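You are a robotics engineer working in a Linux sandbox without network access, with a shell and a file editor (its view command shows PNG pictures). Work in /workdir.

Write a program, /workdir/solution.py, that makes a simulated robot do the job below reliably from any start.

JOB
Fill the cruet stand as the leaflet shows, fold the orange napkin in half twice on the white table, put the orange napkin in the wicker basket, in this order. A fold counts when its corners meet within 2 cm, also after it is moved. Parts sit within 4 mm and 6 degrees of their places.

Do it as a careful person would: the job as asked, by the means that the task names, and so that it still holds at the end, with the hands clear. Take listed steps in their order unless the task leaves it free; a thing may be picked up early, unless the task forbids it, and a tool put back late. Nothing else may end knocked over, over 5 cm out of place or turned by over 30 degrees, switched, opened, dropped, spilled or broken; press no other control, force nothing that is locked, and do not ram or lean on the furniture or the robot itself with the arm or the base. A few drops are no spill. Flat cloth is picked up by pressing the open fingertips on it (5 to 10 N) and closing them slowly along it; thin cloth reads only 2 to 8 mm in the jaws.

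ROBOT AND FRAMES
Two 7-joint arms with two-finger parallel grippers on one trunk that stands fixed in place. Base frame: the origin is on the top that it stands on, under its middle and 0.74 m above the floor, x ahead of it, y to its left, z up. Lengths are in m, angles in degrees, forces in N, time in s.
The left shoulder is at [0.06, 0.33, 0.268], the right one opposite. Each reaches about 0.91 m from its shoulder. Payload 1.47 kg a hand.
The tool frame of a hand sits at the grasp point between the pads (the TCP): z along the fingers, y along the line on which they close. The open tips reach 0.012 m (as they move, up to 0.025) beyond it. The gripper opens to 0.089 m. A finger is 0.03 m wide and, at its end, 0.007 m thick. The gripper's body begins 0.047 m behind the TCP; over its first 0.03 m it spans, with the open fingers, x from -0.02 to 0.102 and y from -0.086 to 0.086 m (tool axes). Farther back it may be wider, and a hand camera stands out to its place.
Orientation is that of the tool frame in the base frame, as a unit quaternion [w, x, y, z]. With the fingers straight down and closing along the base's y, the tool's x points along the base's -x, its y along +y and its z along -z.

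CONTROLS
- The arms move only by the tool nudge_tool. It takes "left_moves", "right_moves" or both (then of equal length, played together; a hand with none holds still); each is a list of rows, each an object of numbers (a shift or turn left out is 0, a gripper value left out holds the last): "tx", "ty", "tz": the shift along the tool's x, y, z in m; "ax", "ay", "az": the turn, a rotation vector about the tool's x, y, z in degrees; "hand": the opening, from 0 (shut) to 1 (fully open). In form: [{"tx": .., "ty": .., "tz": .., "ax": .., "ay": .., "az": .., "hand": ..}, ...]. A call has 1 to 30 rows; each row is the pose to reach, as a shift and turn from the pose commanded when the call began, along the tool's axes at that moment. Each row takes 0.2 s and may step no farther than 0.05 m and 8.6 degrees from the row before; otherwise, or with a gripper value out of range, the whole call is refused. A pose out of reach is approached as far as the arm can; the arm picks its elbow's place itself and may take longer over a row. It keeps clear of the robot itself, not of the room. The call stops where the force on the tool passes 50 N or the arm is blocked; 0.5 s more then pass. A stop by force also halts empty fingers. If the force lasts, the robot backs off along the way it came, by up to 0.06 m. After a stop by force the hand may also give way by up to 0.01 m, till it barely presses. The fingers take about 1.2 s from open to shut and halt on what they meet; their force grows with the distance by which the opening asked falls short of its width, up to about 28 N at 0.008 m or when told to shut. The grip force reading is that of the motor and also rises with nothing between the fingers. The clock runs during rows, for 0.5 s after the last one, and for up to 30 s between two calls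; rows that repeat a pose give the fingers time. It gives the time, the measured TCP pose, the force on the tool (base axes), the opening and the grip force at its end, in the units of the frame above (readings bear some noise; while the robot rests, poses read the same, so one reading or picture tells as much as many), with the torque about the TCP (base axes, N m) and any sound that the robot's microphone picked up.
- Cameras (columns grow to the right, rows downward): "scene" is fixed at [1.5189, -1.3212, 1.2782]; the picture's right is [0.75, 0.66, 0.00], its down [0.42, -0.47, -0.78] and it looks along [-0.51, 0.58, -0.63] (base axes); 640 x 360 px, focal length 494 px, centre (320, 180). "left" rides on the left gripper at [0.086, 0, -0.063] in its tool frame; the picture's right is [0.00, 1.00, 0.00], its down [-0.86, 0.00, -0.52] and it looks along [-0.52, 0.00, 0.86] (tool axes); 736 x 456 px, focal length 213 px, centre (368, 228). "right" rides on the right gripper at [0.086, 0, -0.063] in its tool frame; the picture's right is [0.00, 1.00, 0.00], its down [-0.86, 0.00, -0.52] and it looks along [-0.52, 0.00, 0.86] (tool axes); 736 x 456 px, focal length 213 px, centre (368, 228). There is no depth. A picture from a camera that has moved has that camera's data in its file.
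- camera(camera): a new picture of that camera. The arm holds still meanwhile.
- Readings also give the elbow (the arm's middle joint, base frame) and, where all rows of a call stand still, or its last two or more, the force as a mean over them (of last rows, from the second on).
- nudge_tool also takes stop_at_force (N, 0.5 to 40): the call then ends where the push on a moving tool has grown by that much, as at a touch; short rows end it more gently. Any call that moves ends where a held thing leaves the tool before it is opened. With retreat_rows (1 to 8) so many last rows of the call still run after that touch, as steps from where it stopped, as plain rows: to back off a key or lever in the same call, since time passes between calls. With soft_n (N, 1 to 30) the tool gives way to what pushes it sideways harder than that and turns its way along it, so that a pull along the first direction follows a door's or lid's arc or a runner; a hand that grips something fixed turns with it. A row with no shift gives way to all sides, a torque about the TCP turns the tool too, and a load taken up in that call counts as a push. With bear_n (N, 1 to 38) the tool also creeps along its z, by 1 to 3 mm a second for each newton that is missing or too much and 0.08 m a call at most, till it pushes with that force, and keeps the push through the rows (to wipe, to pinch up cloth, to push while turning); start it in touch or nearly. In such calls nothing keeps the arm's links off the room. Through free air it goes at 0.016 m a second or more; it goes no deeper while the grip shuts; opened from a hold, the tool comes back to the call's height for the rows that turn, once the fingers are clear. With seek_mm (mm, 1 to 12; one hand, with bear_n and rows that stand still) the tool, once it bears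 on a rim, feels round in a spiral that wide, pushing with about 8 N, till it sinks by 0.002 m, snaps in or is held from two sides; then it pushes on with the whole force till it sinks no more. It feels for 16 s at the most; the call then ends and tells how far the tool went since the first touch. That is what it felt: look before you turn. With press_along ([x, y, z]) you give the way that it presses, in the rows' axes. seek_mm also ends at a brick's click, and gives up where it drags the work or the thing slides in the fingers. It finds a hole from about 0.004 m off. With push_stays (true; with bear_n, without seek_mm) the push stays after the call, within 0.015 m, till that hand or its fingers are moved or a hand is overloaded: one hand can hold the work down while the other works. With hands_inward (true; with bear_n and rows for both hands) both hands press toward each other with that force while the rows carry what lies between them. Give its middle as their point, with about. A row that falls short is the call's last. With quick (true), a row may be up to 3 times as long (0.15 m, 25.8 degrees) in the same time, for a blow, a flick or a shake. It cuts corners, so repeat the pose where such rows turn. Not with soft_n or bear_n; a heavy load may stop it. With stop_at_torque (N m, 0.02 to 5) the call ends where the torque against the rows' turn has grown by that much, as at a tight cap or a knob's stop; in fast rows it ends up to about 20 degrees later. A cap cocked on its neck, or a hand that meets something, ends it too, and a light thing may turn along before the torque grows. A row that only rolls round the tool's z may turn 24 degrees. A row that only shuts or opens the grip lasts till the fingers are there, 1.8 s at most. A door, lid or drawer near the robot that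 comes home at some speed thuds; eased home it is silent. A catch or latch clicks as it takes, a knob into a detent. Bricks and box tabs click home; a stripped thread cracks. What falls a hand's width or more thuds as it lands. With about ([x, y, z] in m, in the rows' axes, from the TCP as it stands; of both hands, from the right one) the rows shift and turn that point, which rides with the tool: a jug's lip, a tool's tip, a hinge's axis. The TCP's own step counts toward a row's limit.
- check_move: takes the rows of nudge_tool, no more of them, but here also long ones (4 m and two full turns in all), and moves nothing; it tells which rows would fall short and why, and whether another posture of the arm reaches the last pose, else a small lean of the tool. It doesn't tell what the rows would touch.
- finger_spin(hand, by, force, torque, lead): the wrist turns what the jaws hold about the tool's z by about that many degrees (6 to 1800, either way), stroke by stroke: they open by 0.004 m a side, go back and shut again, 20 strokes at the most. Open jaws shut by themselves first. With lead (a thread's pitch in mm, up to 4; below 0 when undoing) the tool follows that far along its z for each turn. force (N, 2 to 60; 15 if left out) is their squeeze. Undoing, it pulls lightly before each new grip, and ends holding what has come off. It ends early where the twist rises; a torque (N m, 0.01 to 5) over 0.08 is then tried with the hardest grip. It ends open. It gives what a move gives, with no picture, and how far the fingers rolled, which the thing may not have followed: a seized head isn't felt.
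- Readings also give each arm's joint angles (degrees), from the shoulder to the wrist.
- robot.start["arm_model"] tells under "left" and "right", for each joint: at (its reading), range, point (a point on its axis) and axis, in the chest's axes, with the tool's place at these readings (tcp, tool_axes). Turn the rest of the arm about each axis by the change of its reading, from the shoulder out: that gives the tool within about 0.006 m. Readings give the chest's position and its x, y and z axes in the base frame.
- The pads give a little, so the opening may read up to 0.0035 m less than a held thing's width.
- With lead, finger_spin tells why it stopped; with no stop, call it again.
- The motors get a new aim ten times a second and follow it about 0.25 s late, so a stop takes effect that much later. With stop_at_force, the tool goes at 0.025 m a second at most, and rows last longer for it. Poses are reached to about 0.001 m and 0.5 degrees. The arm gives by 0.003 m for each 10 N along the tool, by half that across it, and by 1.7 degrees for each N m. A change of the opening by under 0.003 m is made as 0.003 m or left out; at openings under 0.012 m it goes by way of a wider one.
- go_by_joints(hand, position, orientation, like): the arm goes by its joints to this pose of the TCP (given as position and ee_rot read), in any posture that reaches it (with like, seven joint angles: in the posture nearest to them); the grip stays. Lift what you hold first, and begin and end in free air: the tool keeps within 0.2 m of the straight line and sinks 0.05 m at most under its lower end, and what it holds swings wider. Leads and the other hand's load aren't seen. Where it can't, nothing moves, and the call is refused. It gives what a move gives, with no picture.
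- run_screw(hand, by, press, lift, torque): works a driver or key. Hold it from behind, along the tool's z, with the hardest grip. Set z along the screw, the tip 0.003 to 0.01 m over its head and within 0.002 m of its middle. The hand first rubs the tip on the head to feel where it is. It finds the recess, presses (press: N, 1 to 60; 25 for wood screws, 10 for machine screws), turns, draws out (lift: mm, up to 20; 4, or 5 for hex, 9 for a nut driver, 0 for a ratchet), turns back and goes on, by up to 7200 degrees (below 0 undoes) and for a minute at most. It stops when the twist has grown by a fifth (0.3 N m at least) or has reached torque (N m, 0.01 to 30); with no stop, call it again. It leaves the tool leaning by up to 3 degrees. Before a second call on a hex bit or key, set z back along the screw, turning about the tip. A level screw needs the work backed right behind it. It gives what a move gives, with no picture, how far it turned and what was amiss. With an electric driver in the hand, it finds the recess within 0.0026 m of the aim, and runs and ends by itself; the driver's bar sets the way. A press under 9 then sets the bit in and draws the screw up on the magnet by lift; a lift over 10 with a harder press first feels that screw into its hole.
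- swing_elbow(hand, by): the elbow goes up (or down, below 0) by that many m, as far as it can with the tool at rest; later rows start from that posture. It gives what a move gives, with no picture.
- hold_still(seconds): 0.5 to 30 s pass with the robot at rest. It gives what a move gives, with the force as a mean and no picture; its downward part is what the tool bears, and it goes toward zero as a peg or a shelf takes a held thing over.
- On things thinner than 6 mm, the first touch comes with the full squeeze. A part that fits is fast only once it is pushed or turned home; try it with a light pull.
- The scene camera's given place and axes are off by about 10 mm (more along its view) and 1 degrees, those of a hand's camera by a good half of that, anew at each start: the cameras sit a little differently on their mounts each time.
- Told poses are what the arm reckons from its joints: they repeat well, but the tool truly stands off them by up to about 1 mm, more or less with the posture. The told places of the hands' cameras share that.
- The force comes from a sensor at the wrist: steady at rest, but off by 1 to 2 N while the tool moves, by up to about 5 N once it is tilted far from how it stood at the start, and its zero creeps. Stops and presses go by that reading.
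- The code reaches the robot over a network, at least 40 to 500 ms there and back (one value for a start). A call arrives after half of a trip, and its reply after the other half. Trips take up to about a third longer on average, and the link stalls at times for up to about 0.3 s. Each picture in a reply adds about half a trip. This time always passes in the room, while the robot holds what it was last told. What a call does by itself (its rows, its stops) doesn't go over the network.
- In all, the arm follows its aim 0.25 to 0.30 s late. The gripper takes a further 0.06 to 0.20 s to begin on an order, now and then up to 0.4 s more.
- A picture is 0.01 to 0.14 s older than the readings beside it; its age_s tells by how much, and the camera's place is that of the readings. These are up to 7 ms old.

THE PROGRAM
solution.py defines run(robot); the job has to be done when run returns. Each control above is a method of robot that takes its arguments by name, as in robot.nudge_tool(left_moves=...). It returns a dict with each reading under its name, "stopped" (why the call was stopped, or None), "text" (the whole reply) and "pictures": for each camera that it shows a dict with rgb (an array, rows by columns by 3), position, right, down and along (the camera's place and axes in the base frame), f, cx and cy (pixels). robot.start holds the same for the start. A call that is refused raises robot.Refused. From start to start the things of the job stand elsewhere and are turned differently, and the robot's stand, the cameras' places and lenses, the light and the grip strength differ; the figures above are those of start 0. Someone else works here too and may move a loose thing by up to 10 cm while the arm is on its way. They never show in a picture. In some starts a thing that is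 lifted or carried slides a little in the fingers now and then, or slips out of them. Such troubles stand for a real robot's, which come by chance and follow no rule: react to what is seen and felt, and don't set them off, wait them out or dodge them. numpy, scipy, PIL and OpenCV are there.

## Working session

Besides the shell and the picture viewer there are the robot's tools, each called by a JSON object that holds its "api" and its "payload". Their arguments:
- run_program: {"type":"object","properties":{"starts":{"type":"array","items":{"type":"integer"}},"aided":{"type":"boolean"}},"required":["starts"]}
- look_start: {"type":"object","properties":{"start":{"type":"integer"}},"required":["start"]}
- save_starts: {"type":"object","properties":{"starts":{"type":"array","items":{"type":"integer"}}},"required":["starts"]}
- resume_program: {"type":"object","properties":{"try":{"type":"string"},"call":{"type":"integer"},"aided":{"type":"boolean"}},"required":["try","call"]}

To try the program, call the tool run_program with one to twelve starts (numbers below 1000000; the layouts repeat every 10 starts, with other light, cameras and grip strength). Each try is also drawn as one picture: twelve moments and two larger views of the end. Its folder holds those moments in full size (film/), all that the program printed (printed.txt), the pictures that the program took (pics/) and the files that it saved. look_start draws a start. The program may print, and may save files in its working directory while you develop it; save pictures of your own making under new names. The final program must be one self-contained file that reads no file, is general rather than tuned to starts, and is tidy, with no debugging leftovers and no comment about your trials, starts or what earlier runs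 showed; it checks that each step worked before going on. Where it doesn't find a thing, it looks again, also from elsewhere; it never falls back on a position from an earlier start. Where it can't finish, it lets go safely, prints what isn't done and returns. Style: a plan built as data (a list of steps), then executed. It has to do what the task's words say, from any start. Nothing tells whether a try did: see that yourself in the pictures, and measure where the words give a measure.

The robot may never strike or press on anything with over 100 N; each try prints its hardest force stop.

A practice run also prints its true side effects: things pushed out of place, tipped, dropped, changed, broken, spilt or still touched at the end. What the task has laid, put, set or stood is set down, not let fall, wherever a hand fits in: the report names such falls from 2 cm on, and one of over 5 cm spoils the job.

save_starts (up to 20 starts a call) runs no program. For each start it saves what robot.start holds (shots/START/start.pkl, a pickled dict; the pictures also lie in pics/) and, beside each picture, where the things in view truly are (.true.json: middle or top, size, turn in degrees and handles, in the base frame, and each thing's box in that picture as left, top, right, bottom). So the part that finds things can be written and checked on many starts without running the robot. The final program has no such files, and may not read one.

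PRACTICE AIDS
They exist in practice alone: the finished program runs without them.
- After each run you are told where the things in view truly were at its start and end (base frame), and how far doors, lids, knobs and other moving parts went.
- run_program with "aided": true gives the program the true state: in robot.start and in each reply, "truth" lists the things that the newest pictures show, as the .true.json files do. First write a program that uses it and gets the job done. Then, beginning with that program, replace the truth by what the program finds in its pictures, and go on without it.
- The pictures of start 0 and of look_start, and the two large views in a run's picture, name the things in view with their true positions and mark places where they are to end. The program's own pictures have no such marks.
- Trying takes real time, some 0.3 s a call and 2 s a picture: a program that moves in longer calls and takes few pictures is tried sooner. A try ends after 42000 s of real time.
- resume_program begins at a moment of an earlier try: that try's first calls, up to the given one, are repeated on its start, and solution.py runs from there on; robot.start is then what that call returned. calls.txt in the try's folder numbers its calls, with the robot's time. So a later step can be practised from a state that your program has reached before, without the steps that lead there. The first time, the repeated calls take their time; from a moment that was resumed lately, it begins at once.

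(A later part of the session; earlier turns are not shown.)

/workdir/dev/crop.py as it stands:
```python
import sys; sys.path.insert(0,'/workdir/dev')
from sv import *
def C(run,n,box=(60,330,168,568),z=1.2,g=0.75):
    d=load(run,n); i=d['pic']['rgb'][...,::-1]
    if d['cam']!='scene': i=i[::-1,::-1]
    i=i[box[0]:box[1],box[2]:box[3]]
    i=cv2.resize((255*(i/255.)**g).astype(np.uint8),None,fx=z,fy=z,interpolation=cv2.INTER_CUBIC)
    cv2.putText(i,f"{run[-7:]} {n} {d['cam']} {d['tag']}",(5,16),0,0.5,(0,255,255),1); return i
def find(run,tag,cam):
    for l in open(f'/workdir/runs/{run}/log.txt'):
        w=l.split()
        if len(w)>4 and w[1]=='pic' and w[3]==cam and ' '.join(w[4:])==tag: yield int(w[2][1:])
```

View /workdir/view/a.png

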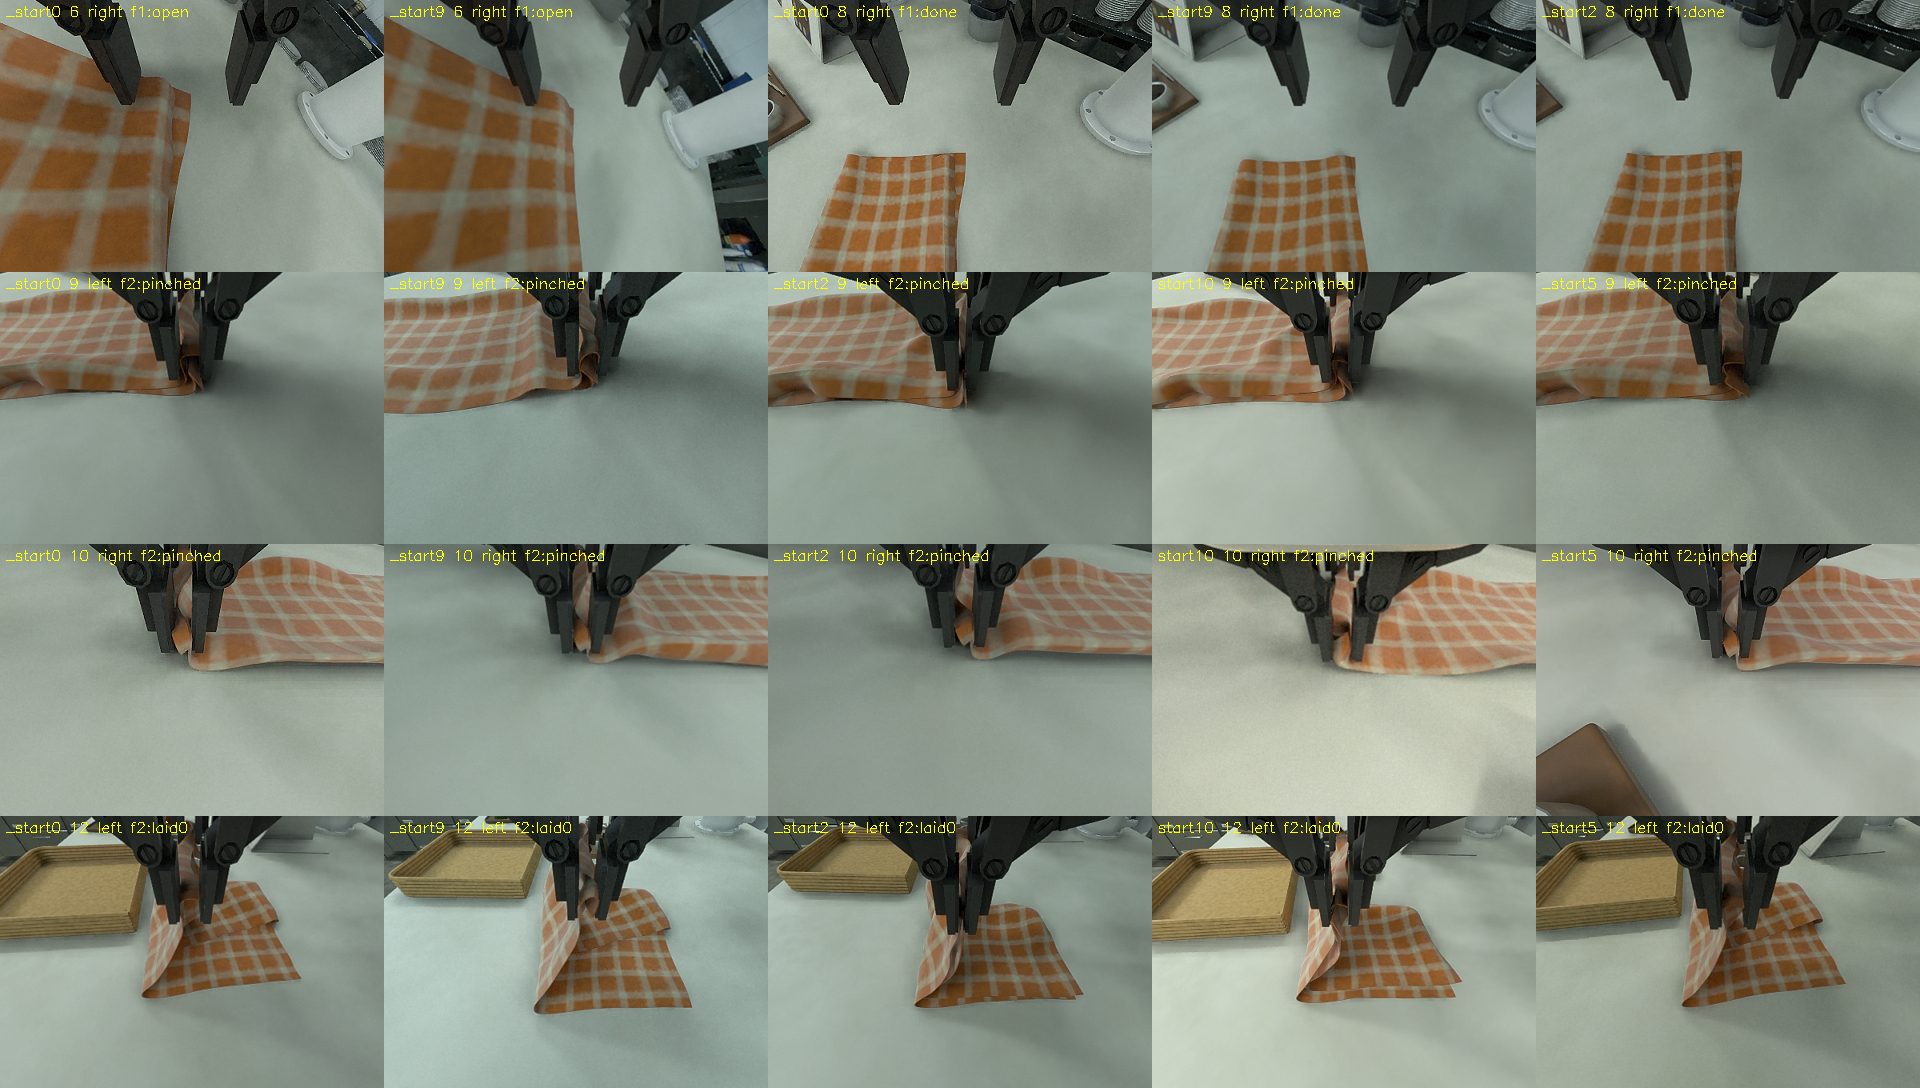

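```bash
cd /workdir && cat src/a_base.py
```

```text
import itertools
from collections import namedtuple

import cv2
import numpy as np
from scipy import ndimage
from scipy.optimize import least_squares
from scipy.spatial.transform import Rotation

# ------------------------------------------------------------------ the robot

HANDS = ("left", "right")
SHOULDER = {"left": np.array([0.06, 0.33, 0.268]), "right": np.array([0.06, -0.33, 0.268])}
FULL_OPENING = 0.089
TIP = 0.025                  # how far nearly shut fingertips reach beyond the TCP
WRIST_BACK, WRIST_SIDE = 0.247, 0.076
UPPER_ARM, FOREARM = 0.2977, 0.3511
LEAST_ARM_RISE = 20.0        # the elbow stays this far up, to pass over the leaflet
UP = np.array([0.0, 0.0, 1.0])

Pose = namedtuple("Pose", "p R")


class Trouble(Exception):
    """A step did not work out."""


class Slipped(Trouble):
    """A held thing left the fingers."""


def heading(degrees):
    return np.array([np.cos(np.radians(degrees)), np.sin(np.radians(degrees))])


def bearing(v):
    return float(np.degrees(np.arctan2(v[1], v[0])))


def wrap(degrees):
    return (degrees + 180.0) % 360.0 - 180.0


def unit(v):
    return v / (np.linalg.norm(v, axis=-1, keepdims=True) + 1e-12)


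def spin(degrees):
    return Rotation.from_euler("z", degrees, degrees=True).as_matrix()


def tip_over(lean):
    """The turn that tips the vertical toward the level vector lean (its length in degrees)."""
    return Rotation.from_rotvec([-lean[1], lean[0], 0.0], degrees=True).as_matrix()


def attitude(camera_side, lean=(0.0, 0.0)):
    """Fingers down, the camera toward the bearing camera_side, the wrist leaning by lean."""
    return tip_over(lean) @ spin(camera_side) @ np.diag([1.0, -1.0, -1.0])


def lean_of(axis):
    """The lean of an upward axis, as tip_over takes it."""
    return unit(axis[:2]) * np.degrees(np.arccos(np.clip(axis[2], -1, 1)))


def side_and_lean(R):
    lean = lean_of(-R[:, 2])
    return bearing(tip_over(lean).T @ R[:, 0]), lean


def at_tip(point, R):
    return Pose(np.asarray(point, float) - TIP * R[:, 2], R)


def tip_of(pose):
    return pose.p + TIP * pose.R[:, 2]


def shifted(pose, by):
    return Pose(pose.p + by, pose.R)


def within_reach(hand, pose, least_rise=LEAST_ARM_RISE):
    """Whether the arm holds the pose with its elbow well up and not folded tight."""
    z = pose.R[:, 2]
    flange = pose.p - WRIST_BACK * z - SHOULDER[hand]
    wrist = flange - WRIST_SIDE * unit(flange - (flange @ z) * z)
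    d = np.linalg.norm(wrist)
    if not 0.17 < d < 0.635:
        return False
    bend = np.arccos((UPPER_ARM ** 2 + d ** 2 - FOREARM ** 2) / (2 * UPPER_ARM * d))
    return np.degrees(bend + np.arcsin(wrist[2] / d)) >= least_rise


def between(a, b, count):
    turn = Rotation.from_matrix(a.R.T @ b.R).as_rotvec()
    return [Pose(a.p + (b.p - a.p) * k / count,
                 a.R @ Rotation.from_rotvec(turn * k / count).as_matrix())
            for k in range(1, count + 1)]


def rows_needed(a, b, step):
    angle = np.degrees(Rotation.from_matrix(a.R.T @ b.R).magnitude())
    return max(1, int(np.ceil(max(np.linalg.norm(b.p - a.p) / step, angle / 8.0))))


class Arms:
    """The robot's controls, in terms of poses in the base frame."""

    def __init__(self, robot):
        self.robot = robot
        self.state = dict(robot.start)

    def call(self, control, **arguments):
        try:
            reply = getattr(self.robot, control)(**arguments)
        except self.robot.Refused as refusal:
            raise Trouble(f"{control} was refused: {refusal}")
        self.state.update(reply)
        return reply

    def pose(self, hand):
        w, x, y, z = self.state[hand + "_ee_rot"]
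        return Pose(np.array(self.state[hand + "_position"], float),
                    Rotation.from_quat([x, y, z, w]).as_matrix())

    def opening(self, hand):
        return self.state[hand + "_opening"]

    def force(self, hand):
        return np.array(self.state[hand + "_wrist_force"], float)

    def _row(self, hand, goal, opening):
        now = self.pose(hand)
        shift = now.R.T @ (goal.p - now.p)
        turn = Rotation.from_matrix(now.R.T @ goal.R).as_rotvec(degrees=True)
        row = dict(zip(("tx", "ty", "tz", "ax", "ay", "az"), map(float, (*shift, *turn))))
        if opening is not None:
            row["hand"] = min(1.0, opening / FULL_OPENING)
        return row

    def follow(self, waypoints, step=0.04, opening=None, **options):
        """Lead the hands together through waypoints, each a dict of hand: Pose.

        Returns whether a touch that was asked for (stop_at_force) ended the move.
        """
        last = {hand: self.pose(hand) for hand in waypoints[0]}
        path = []
        for waypoint in waypoints:
            count = max(rows_needed(last[h], waypoint[h], step) for h in last)
            legs = {h: between(last[h], waypoint[h], count) for h in last}
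            path += [{h: legs[h][k] for h in last} for k in range(count)]
            last = waypoint
        for part in np.array_split(np.arange(len(path)), -(-len(path) // 20)):
            moves = {h + "_moves": [self._row(h, path[k][h], opening) for k in part] for h in last}
            stopped = self.call("nudge_tool", **moves, **options)["stopped"]
            if stopped and "left the tool" in stopped:
                raise Slipped(stopped)
            if stopped and "as was asked" in stopped:
                return True
            if stopped:
                raise Trouble(stopped)
        for hand, goal in last.items():
            if np.linalg.norm(self.pose(hand).p - goal.p) > 0.015:
                raise Trouble(f"the {hand} hand fell short of its goal")
        return False

    def move(self, hand, *poses, **options):
        return self.follow([{hand: pose} for pose in poses], **options)

    def arc(self, hand, goal, count=8):
        """Poses from here to goal that turn the hand the way round that its wrist joint allows."""
        now = self.pose(hand)
        (side0, lean0), (side1, lean1) = side_and_lean(now.R), side_and_lean(goal.R)
        out0, out1 = (bearing(pose.p - SHOULDER[hand]) for pose in (now, goal))
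        joint = self.state[hand + "_joint angles"][6] * (1 if hand == "left" else -1)
        rough = wrap(side1 - out1) - joint + out1 - out0
        turn = rough + wrap(side1 - side0 - rough)
        return [Pose(now.p + (goal.p - now.p) * t, attitude(side0 + turn * t, lean0 + (lean1 - lean0) * t))
                for t in np.arange(1, count + 1) / count]

    def grip(self, hands, opening):
        row = {"hand": min(1.0, opening / FULL_OPENING)}
        self.call("nudge_tool", **{hand + "_moves": [row] for hand in hands})

    def raise_elbow(self, hand):
        """Swing the elbow back up if it has wandered to one side."""
        elbow = np.array(self.state[hand + "_elbow"]) - SHOULDER[hand]
        pose = self.pose(hand)
        out = unit((pose.p - WRIST_BACK * pose.R[:, 2] - SHOULDER[hand])[:2])
        if abs(out[0] * elbow[1] - out[1] * elbow[0]) > 0.25 * abs(elbow[2]):
            self.call("swing_elbow", hand=hand, by=0.15)


# ------------------------------------------------------------------ the things

Kind = namedtuple("Kind", "outline radius height grasp grasp_width")
BOTTLE = Kind(((0.0, 0.0225), (0.062, 0.0225), (0.086, 0.0095), (0.1, 0.0092), (0.1, 0.0105),
               (0.108, 0.0105), (0.113, 0.003), (0.128, 0.0025)), 0.0225, 0.128, 0.102, 0.021)
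SHAKER = Kind(((0.0, 0.016), (0.059, 0.016), (0.064, 0.01), (0.066, 0.002)), 0.016, 0.066, 0.045, 0.032)
CUP = Kind(((0.0, 0.016), (0.043, 0.016), (0.043, 0.012), (0.066, 0.012)), 0.016, 0.066, 0.039, 0.032)
PAD = 0.013                  # the grasp height of a cruet lies this far beyond the TCP

# The stand in its own frame: x from the handle toward the small rings.
BOARD_HALF, BOARD_TOP, RING_TOP = np.array([0.0678, 0.1097]), 0.012, 0.0317
RINGS = ([(-0.0236, 0.072 * k, 0.0252) for k in (-1, 0, 1)]
         + [(0.0424, 0.056 * k, 0.0187) for k in (-1.5, -0.5, 0.5, 1.5)])
HANDLE = np.array([(-0.063, y, z) for y, z in ((-0.036, 0.012), (-0.036, 0.143), (-0.03, 0.155), (-0.018, 0.16),
                                               (0.018, 0.16), (0.03, 0.155), (0.036, 0.143), (0.036, 0.012))])
TRAY_FLOOR = 0.004
```

```bash
cd /workdir && cat dev/e12.py && cat dev/hooks.py dev/keys.py
```

```text
SIGN={'right':-1,'left':1}
ext=lambda o: 0.025-0.055*(1-np.sqrt(1-(max(0,o-0.018)/0.11)**2))
def reach(h,tip,side,lean=(0,0),pitch_only=False):
    tip=np.asarray(tip,float); home=(SHOULDER[h]-tip)[:2]; t=unit(home)*(1 if np.linalg.norm(home)>0.45 else -1)
    if pitch_only: t=heading(side)*np.sign(heading(side)@t)
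    for more in range(0,46,2):
        P=at_tip(tip,attitude(side,np.asarray(lean,float)+t*more))
        if within_reach(h,P,15 if tip[0]>0.6 else 20) and np.linalg.norm((P.p-WRIST_BACK*P.R[:,2]-SHOULDER[h])[:2])>(0.25 if tip[2]<0.2 else 0.2): return shifted(P,UP*0.015*abs(P.R[2,0]))
    raise Trouble(f'{h} cannot reach {tip}')
STYLE=[None]; FR=[np.eye(3)]
def pair(mid,D,width,z,roll=0,table=False):
    W=heading(D+90); P={}; sides,out,splay={'f1':((90,-90),0,0),'f2':((-90,90),7,14),'c':((-90,90),7,14)}[STYLE[0]]
    for h,side in zip(('right','left'),sides):
        g=SIGN[h]
        P[h]=reach(h,np.r_[mid+g*W*width/2,z],D+side,g*W*out-heading(D)*roll,table)
        if splay: out=max(0,splay-g*W@side_and_lean(P[h].R)[1])
    return P
def run(robot):
    k=which(robot); A=Arms(robot); _note(robot.start)
    # depth, release height, bear, lowest brush height below full hang, release lean
    V={0:(.046,.003,6,.02,30),1:(.046,.008,6,.02,30),2:(.046,.003,6,.04,40),3:(.046,.008,6,.04,20),4:(.046,.003,8,.02,20),5:(.046,.008,6,.02,40),
       6:(.042,.003,6,.02,30),7:(.042,.008,6,.04,20),8:(.050,.003,6,.02,30),9:(.050,.008,6,.04,40),10:(.046,.003,4,.01,12),12:(.046,.015,8,.01,30)}[k]
    print(V); ix=[]; DEPTH=V[0]; LH=0.30
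    def pic(s,*cs):
        for c in cs: tag(s); A.call('camera',camera=c)
        t=TRUTH['orange napkin']; log(s,'own',t['own_corners'],'out',t['corners'],t['top_z'],t['lies_open'])
        return np.array(t['own_corners'])
    f=lambda v: '(%d,%d,%d)'%tuple(np.round(1000*v)) if len(v)>2 and abs(v[2])>0.006 else '(%d,%d)'%tuple(np.round(1000*v[:2]))
    def say(name,C):
        n=C[ix]@FR[0].T; D=max(np.linalg.norm(a-b) for a in n for b in n)
        print(name,'R',f(n[0]-n[2]),'L',f(n[1]-n[3]),*(('R-L',f((n[0]+n[2]-n[1]-n[3])/2),'max',int(D*1000)) if D<0.2 else ()),'z',int(1000*TRUTH['orange napkin']['top_z']))
    def go(goal,op=None):
        L={h:A.arc(h,goal[h]) for h in goal}; A.follow([{h:L[h][i] for h in L} for i in range(8)],step=0.045,opening=op)
    def take(name,r,l,D,layers,inset,clear):
        STYLE[0]=name
        U,W=heading(D),heading(D+90); op=DEPTH+clear; t=0.0013*layers; tilt=lambda o: np.degrees(np.arctan(t/(o+0.007)))
        r=r+W*inset[0]; l=l-W*inset[1]; width=(l-r)@W; mid=(l+r)/2+U*(DEPTH-op/2); at=lambda z: pair(mid,D,width,z,tilt(op),True)
        tag(name+':go'); go({'right':at(0.16)['right'],'left':reach('left',np.r_[mid+U*0.15+W*0.1,0.2],D+90)},op) if name=='f2' else None; go(at(0.16),op)
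        for h in HANDS: A.raise_elbow(h)
        A.follow([at(0.06),at(0.03)]); A.follow([at(0.008+t+ext(op)-0.025)],step=0.008)
        zero={h:(A.force(h),np.array(A.state[h+'_torque'])) for h in HANDS}; turn={h:0.0 for h in HANDS}; L=[]
        for it in range(7):
            A.call('nudge_tool',**{h+'_moves':[{'ax':turn[h]}]*(6 if it==0 else 4) for h in HANDS},bear_n=V[2],push_stays=True); lev={}
            for h in HANDS:
                R=A.pose(h).R; F=A.force(h)-zero[h][0]; M=np.array(A.state[h+'_torque'])-zero[h][1]-np.cross(R[:,2]*ext(op),F)
                lev[h]=M@R[:,0]/max(F[2],2)/(op/2+0.003); turn[h]=float(np.clip(lev[h],-1,1)*0.6*(abs(lev[h])>0.35))
            log('level',[round(float(v),2) for v in lev.values()],[round(float(-U@side_and_lean(A.pose(h).R)[1]),2) for h in HANDS])
            if not any(turn.values()): break
        rolls=[round(float(-U@side_and_lean(A.pose(h).R)[1]),1) for h in HANDS]
        M={}; n=10
        for h in HANDS:
            P=A.pose(h); o0=A.opening(h); s=np.sign(P.R[:2,1]@U); inner=lambda o: np.array([0,s*o/2,ext(o)]); rows=[]
            for o in np.linspace(o0,0,n+1)[1:]:
                a=-s*(tilt(max(o,0.025))-tilt(o0)); Q=Rotation.from_euler('x',a,degrees=True).as_matrix(); d=inner(o0)-Q@inner(o)
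                rows.append(dict(tx=d[0],ty=d[1],tz=d[2],ax=a,hand=max(o,0.014)/0.089 if o>0 else 0.0))
            M[h+'_moves']=rows+[rows[-1]]*3
        rep=A.call('nudge_tool',**M,bear_n=V[2]); o1=[A.opening(h) for h in HANDS]
        if rep['stopped']: print('  stopped',rep['stopped'][:60])
        rows=[{'tz':z,'hand':0.0} for z in (-0.002,-0.004,-0.005,-0.005,-0.006,-0.006)]
        A.call('nudge_tool',**{h+'_moves':rows for h in HANDS}); pic(name+':pinched','left','right')
        T={h:tip_of(A.pose(h))[:2] for h in HANDS}; mid=(T['left']+T['right'])/2; width=(T['left']-T['right'])@W-0.004
        A.follow([pair(mid,D,width,0.04)],step=0.008)
        print(name,'it',it,'rolls',rolls,'o',o1,[A.opening(h) for h in HANDS])
        return mid,width
    def lay(o,width,drag,D=0):
        U=heading(D); at=lambda s,z: pair(o+U*s,D,width,z)
        A.follow([at(-drag,LH+0.02)],step=0.025); A.call('hold_still',seconds=0.5)
        A.follow([at(-drag,LH+0.003),at(0.035-drag+V[3],LH-V[3]),at(0.035+V[3],LH-V[3]),at(0.235,0.11),at(0.14,0.11)],step=0.025)
    def free(name,mid,D,width,z,wide,lean):
        U=heading(D); z+=0.009*np.sin(np.radians(lean))
        A.follow([pair(mid+U*s,D,width+0.002,z+h,-lean*t,name!='c' and h<0.05) for s,h,t in ((0.057,0.07,0.3),(0.017,0.03,0.8))][name=='c':],step=0.02)
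        A.follow([pair(mid,D,width+0.002,z,-lean,name!='c')],step=0.008); pic(name+':down','right'); M={}
        for h in HANDS:
            R=A.pose(h).R; rows=[]; s=np.sign(R[:2,1]@U)
            for o in np.linspace(0.004,wide,8)[1:]: rows.append(dict(ty=-s*o/2,tz=0.025-ext(o),hand=max(o,0.014)/0.089))
            M[h+'_moves']=rows+[rows[-1]]*2
        A.call('nudge_tool',**M); pic(name+':open','right')
        A.follow([{h:shifted(A.pose(h),UP*0.04) for h in HANDS},pair(mid-U*wide/2,D,width,0.15)],step=0.02)
        return pic(name+':done','left','right')
    try:
        ty=TRUTH['white table']['top'][1]; B=TRUTH['wicker basket inside']; b=np.array(B['top'][:2])
        C=np.array(TRUTH['orange napkin']['own_corners'])[:,:2]; c=C.mean(0)
        ix+=[int(np.argmax((C-c)@np.array(d))) for d in [(-1,-1),(-1,1),(1,-1),(1,1)]]; nr,nl,fr,fl=C[ix]
        ac=bearing(nl-nr+fl-fr); goal=np.array([0.49,ty+0.36])
        A.follow([{h:Pose(np.r_[A.pose(h).p[:2],0.36],A.pose(h).R) for h in HANDS}])
        A.move('right',Pose(np.array([0.5,A.pose('right').p[1],0.36]),A.pose('right').R))
        at=lambda c,a,z: at_tip(np.r_[c,z],attitude(a-180))
        go({'left':at(c,ac,0.22),'right':at_tip([0.5,-0.2,0.33],attitude(90))},0.07); A.raise_elbow('right'); A.raise_elbow('left')
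        A.move('left',at(c,ac,0.015)); A.move('left',at(c,ac,-0.002),step=0.006)
        A.call('nudge_tool',left_moves=[{}]*3,bear_n=5); z=tip_of(A.pose('left'))[2]
        A.move('left',at(goal,90,z),step=0.02,bear_n=5)
        A.move('left',at(goal,90,0.03),at(goal+[0,0.05],90,0.22))
        C=pic('sl:done','left'); nr,nl,fr,fl=C[ix,:2]
        # fold 1
        D=bearing(nl-nr)-90; mid,w=take('f1',nr,nl,D,1,(0.02,0.02),0.007)
        K=np.array([0.29,min(max(0.19,ty+0.12),ty+0.285)]); D1=42+(K[1]-0.17)*100-90; o=K+heading(D1+90)*0.1715
        A.follow([pair(mid+[0.05,0],D,w,0.2)]+[pair((mid+[0.05,0])*(1-t)+o*t,D+(D1-D)*t,w,LH+0.02) for t in (0.25,0.5,0.75,1)],step=0.03)
        lay(o,w,0.0,D1); C=pic('f1:laid','left','right'); r,l=C[ix[2],:2],C[ix[3],:2]; D=bearing(l-r)-90; U=heading(D); W=heading(D+90); e=(r+l)/2
        print(' low',f(np.array([(e-o)@U,(e-o)@W])),round(D-D1,1),int(1000*np.linalg.norm(l-r)))
        e=e+W*((o-e)@W)/2; FR[0]=spin(-D)
        C=free('f1',e+U*0.043,D,w,0.002+V[1],0.056,V[4]); say('FOLD1',C); print(' moved',f(FR[0]@(C[ix[2]]-np.r_[r,0])),f(FR[0]@(C[ix[3]]-np.r_[l,0]))); FR[0]=np.eye(3)
        # fold 2
        n=C[ix,:2]; U=unit(n[1]+n[3]-n[0]-n[2]); D=bearing(U); W=heading(D+90); K=(n[0]+n[2])/2; K=K+U*(min(n[0]@U,n[2]@U)-K@U+0.002)
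        mid,w=take('f2',K-W*0.165,K,D,2,(0.024,0.019),0.009); side=(K-mid)@W
        y1=max(ty+0.05,0.06); o=np.array([0.35,y1+0.083])
        A.follow([pair(mid+(o-mid)*t,D*(1-t),w,0.1+(LH-0.08)*min(1,1.3*t)) for t in np.arange(0,9)/8],step=0.03); pic('f2:hang','left')
        for trial,drag in enumerate((0.0,0.05,0.1,0.1)):
            if trial: A.follow([pair(o+[0.08,0],0,w,0.24),pair(o,0,w,LH+0.02)],step=0.03)
            lay(o,w,drag); C=pic(f'f2:laid{trial}','left'); n=C[ix]; e=(n[1]+n[3])[:2]/2
            print(' drag',drag,'pair',f(n[1]-n[3]),'at',f(e-o-[0,side]))
        D=0; U=heading(D); W=heading(90); e=e-W*side
        C=free('f2',e+U*0.043,D,w,0.004+V[1],0.056,V[4]); say('FOLD2',C)
        # carry
        n=C[ix,:2]; K=np.array([np.sort(n[:,0])[:2].mean(),np.median(n[:,1])])
        mid,w=take('c',K-W*0.165,K,0,4,(0.024,0.021),0.012)
        A.follow([pair(mid+[0.05,0],0,w,0.13),pair(mid+[0.12,0],0,w,0.2)],step=0.025); C=pic('c:up','left','right'); say(' up',C)
        D=B['yaw']-90; U=heading(D); e=b-U*0.078
        A.follow([pair(np.array([0.72,mid[1]]),0,w,0.2),pair(e+U*0.16,D,w,0.2)],step=0.025); pic('c:hang','left','right')
        A.follow([pair(e+U*s,D,w,z) for s,z in ((0.165,0.14),(0.135,0.105))],step=0.02)
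        C=free('c',e+U*0.043,D,w,0.004+V[1],0.032,0); say('BASKET',C)
    except Trouble as e:
        print('TROUBLE',TAG[0],e); pic('trouble','right','left')
# ---- development hooks (never part of the final program)
import pickle, sys, time, json
LOG=open('log.txt','w',buffering=1)
def log(*a): print(*a,file=LOG)
TRUTH={}; TAG=['']; NPIC=[0]; NCALL=[0]
def tag(s): TAG[0]=s; log('##',s)
def _note(reply):
    for t in reply.get('truth') or []: TRUTH[t['name']]=t
_call=Arms.call
def _logged(self,control,**a):
    r=_call(self,control,**a); _note(r); NCALL[0]+=1
    if control=='camera':
        p=dict(r['pictures'][a['camera']]); n=f"v{NPIC[0]:03d}"; NPIC[0]+=1
        p['png']=cv2.imencode('.png',p.pop('rgb'))[1]
        pickle.dump({'pic':p,'cam':a['camera'],'tag':TAG[0],'truth':r.get('truth'),'st':{k:v for k,v in self.state.items() if k.startswith(('left_','right_','time'))}},open(n+'.pkl','wb'))
        log(NCALL[0],'pic',n,a['camera'],TAG[0])
    else:
        hs=[h for h in HANDS if h+'_moves' in a or a.get('hand')==h]
        log(NCALL[0],f"{self.state['time_s']:.1f}",control[:6],{k:v for k,v in a.items() if 'moves' not in k} or '',*[f"{h[0].upper()}{len(a.get(h+'_moves',[]))} {self.state[h+'_position']} F{self.state[h+'_wrist_force']} o{self.state[h+'_opening']} g{self.state[h+'_finger_force']} J{self.state[h+'_joint angles']}" for h in hs],r['stopped'] or '',{k:v for k,v in r.items() if 'sound' in k} or '')
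    return r
Arms.call=_logged
KEYS={0: [1.5189, -1.3212, 1.2782], 1: [0.9404, -0.6714, 1.1221], 2: [1.0626, -0.7783, 1.0618], 3: [1.0503, 0.8657, 1.0641], 4: [1.0118, -0.5262, 1.098], 5: [0.9328, -0.9006, 0.9283], 6: [1.2064, 0.8439, 1.2965], 7: [1.0581, 0.5806, 1.1113], 8: [1.1185, -0.9251, 1.4035], 9: [1.0326, -0.9259, 0.9563], 10: [0.7777, -1.0269, 0.8725], 11: [1.0116, -1.1749, 1.1002], 12: [1.0293, -0.8537, 1.0238], 13: [1.0589, -0.64, 0.9019], 14: [1.2025, -1.4376, 1.182], 15: [1.0995, -0.5753, 1.1729], 16: [0.8624, -0.6647, 1.1892], 17: [0.9785, 0.6123, 1.1249], 18: [0.9003, 0.5086, 1.1704], 19: [1.238, -1.1471, 1.1384]}
def which(robot):
    p=robot.start['pictures']['scene']['position']
    for k,v in KEYS.items():
        if np.abs(np.array(v)-p).max()<1e-3: return k
```

```bash
cd /workdir && cat dev/tags.py && python dev/tags.py 4 1 100,456,120,620 015,10/f2:pinched,f2:done,c:pinched,c:done/l,r 015,2/f2:pinched,f2:done,c:pinched,c:done/l,r
```

```text
import sys; sys.path.insert(0,'/workdir/dev')
from crop import *
# usage: tags.py cols zoom box run:tag:cam ...
cols=int(sys.argv[1]); z=float(sys.argv[2]); box=tuple(map(int,sys.argv[3].split(','))); ims=[]
for a in sys.argv[4:]:
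    runs,tags,cams=a.split('/')
    for r in runs.split(',')[1:]:
        run=runs.split(',')[0]+'_start'+r
        for t in tags.split(','):
            for c in cams.split(','):
                for n in find(run,t,{'l':'left','r':'right','s':'scene'}[c]): ims.append(C(run,n,box,z))
cv2.imwrite('/workdir/view/a.png',mont(ims,cols))
```

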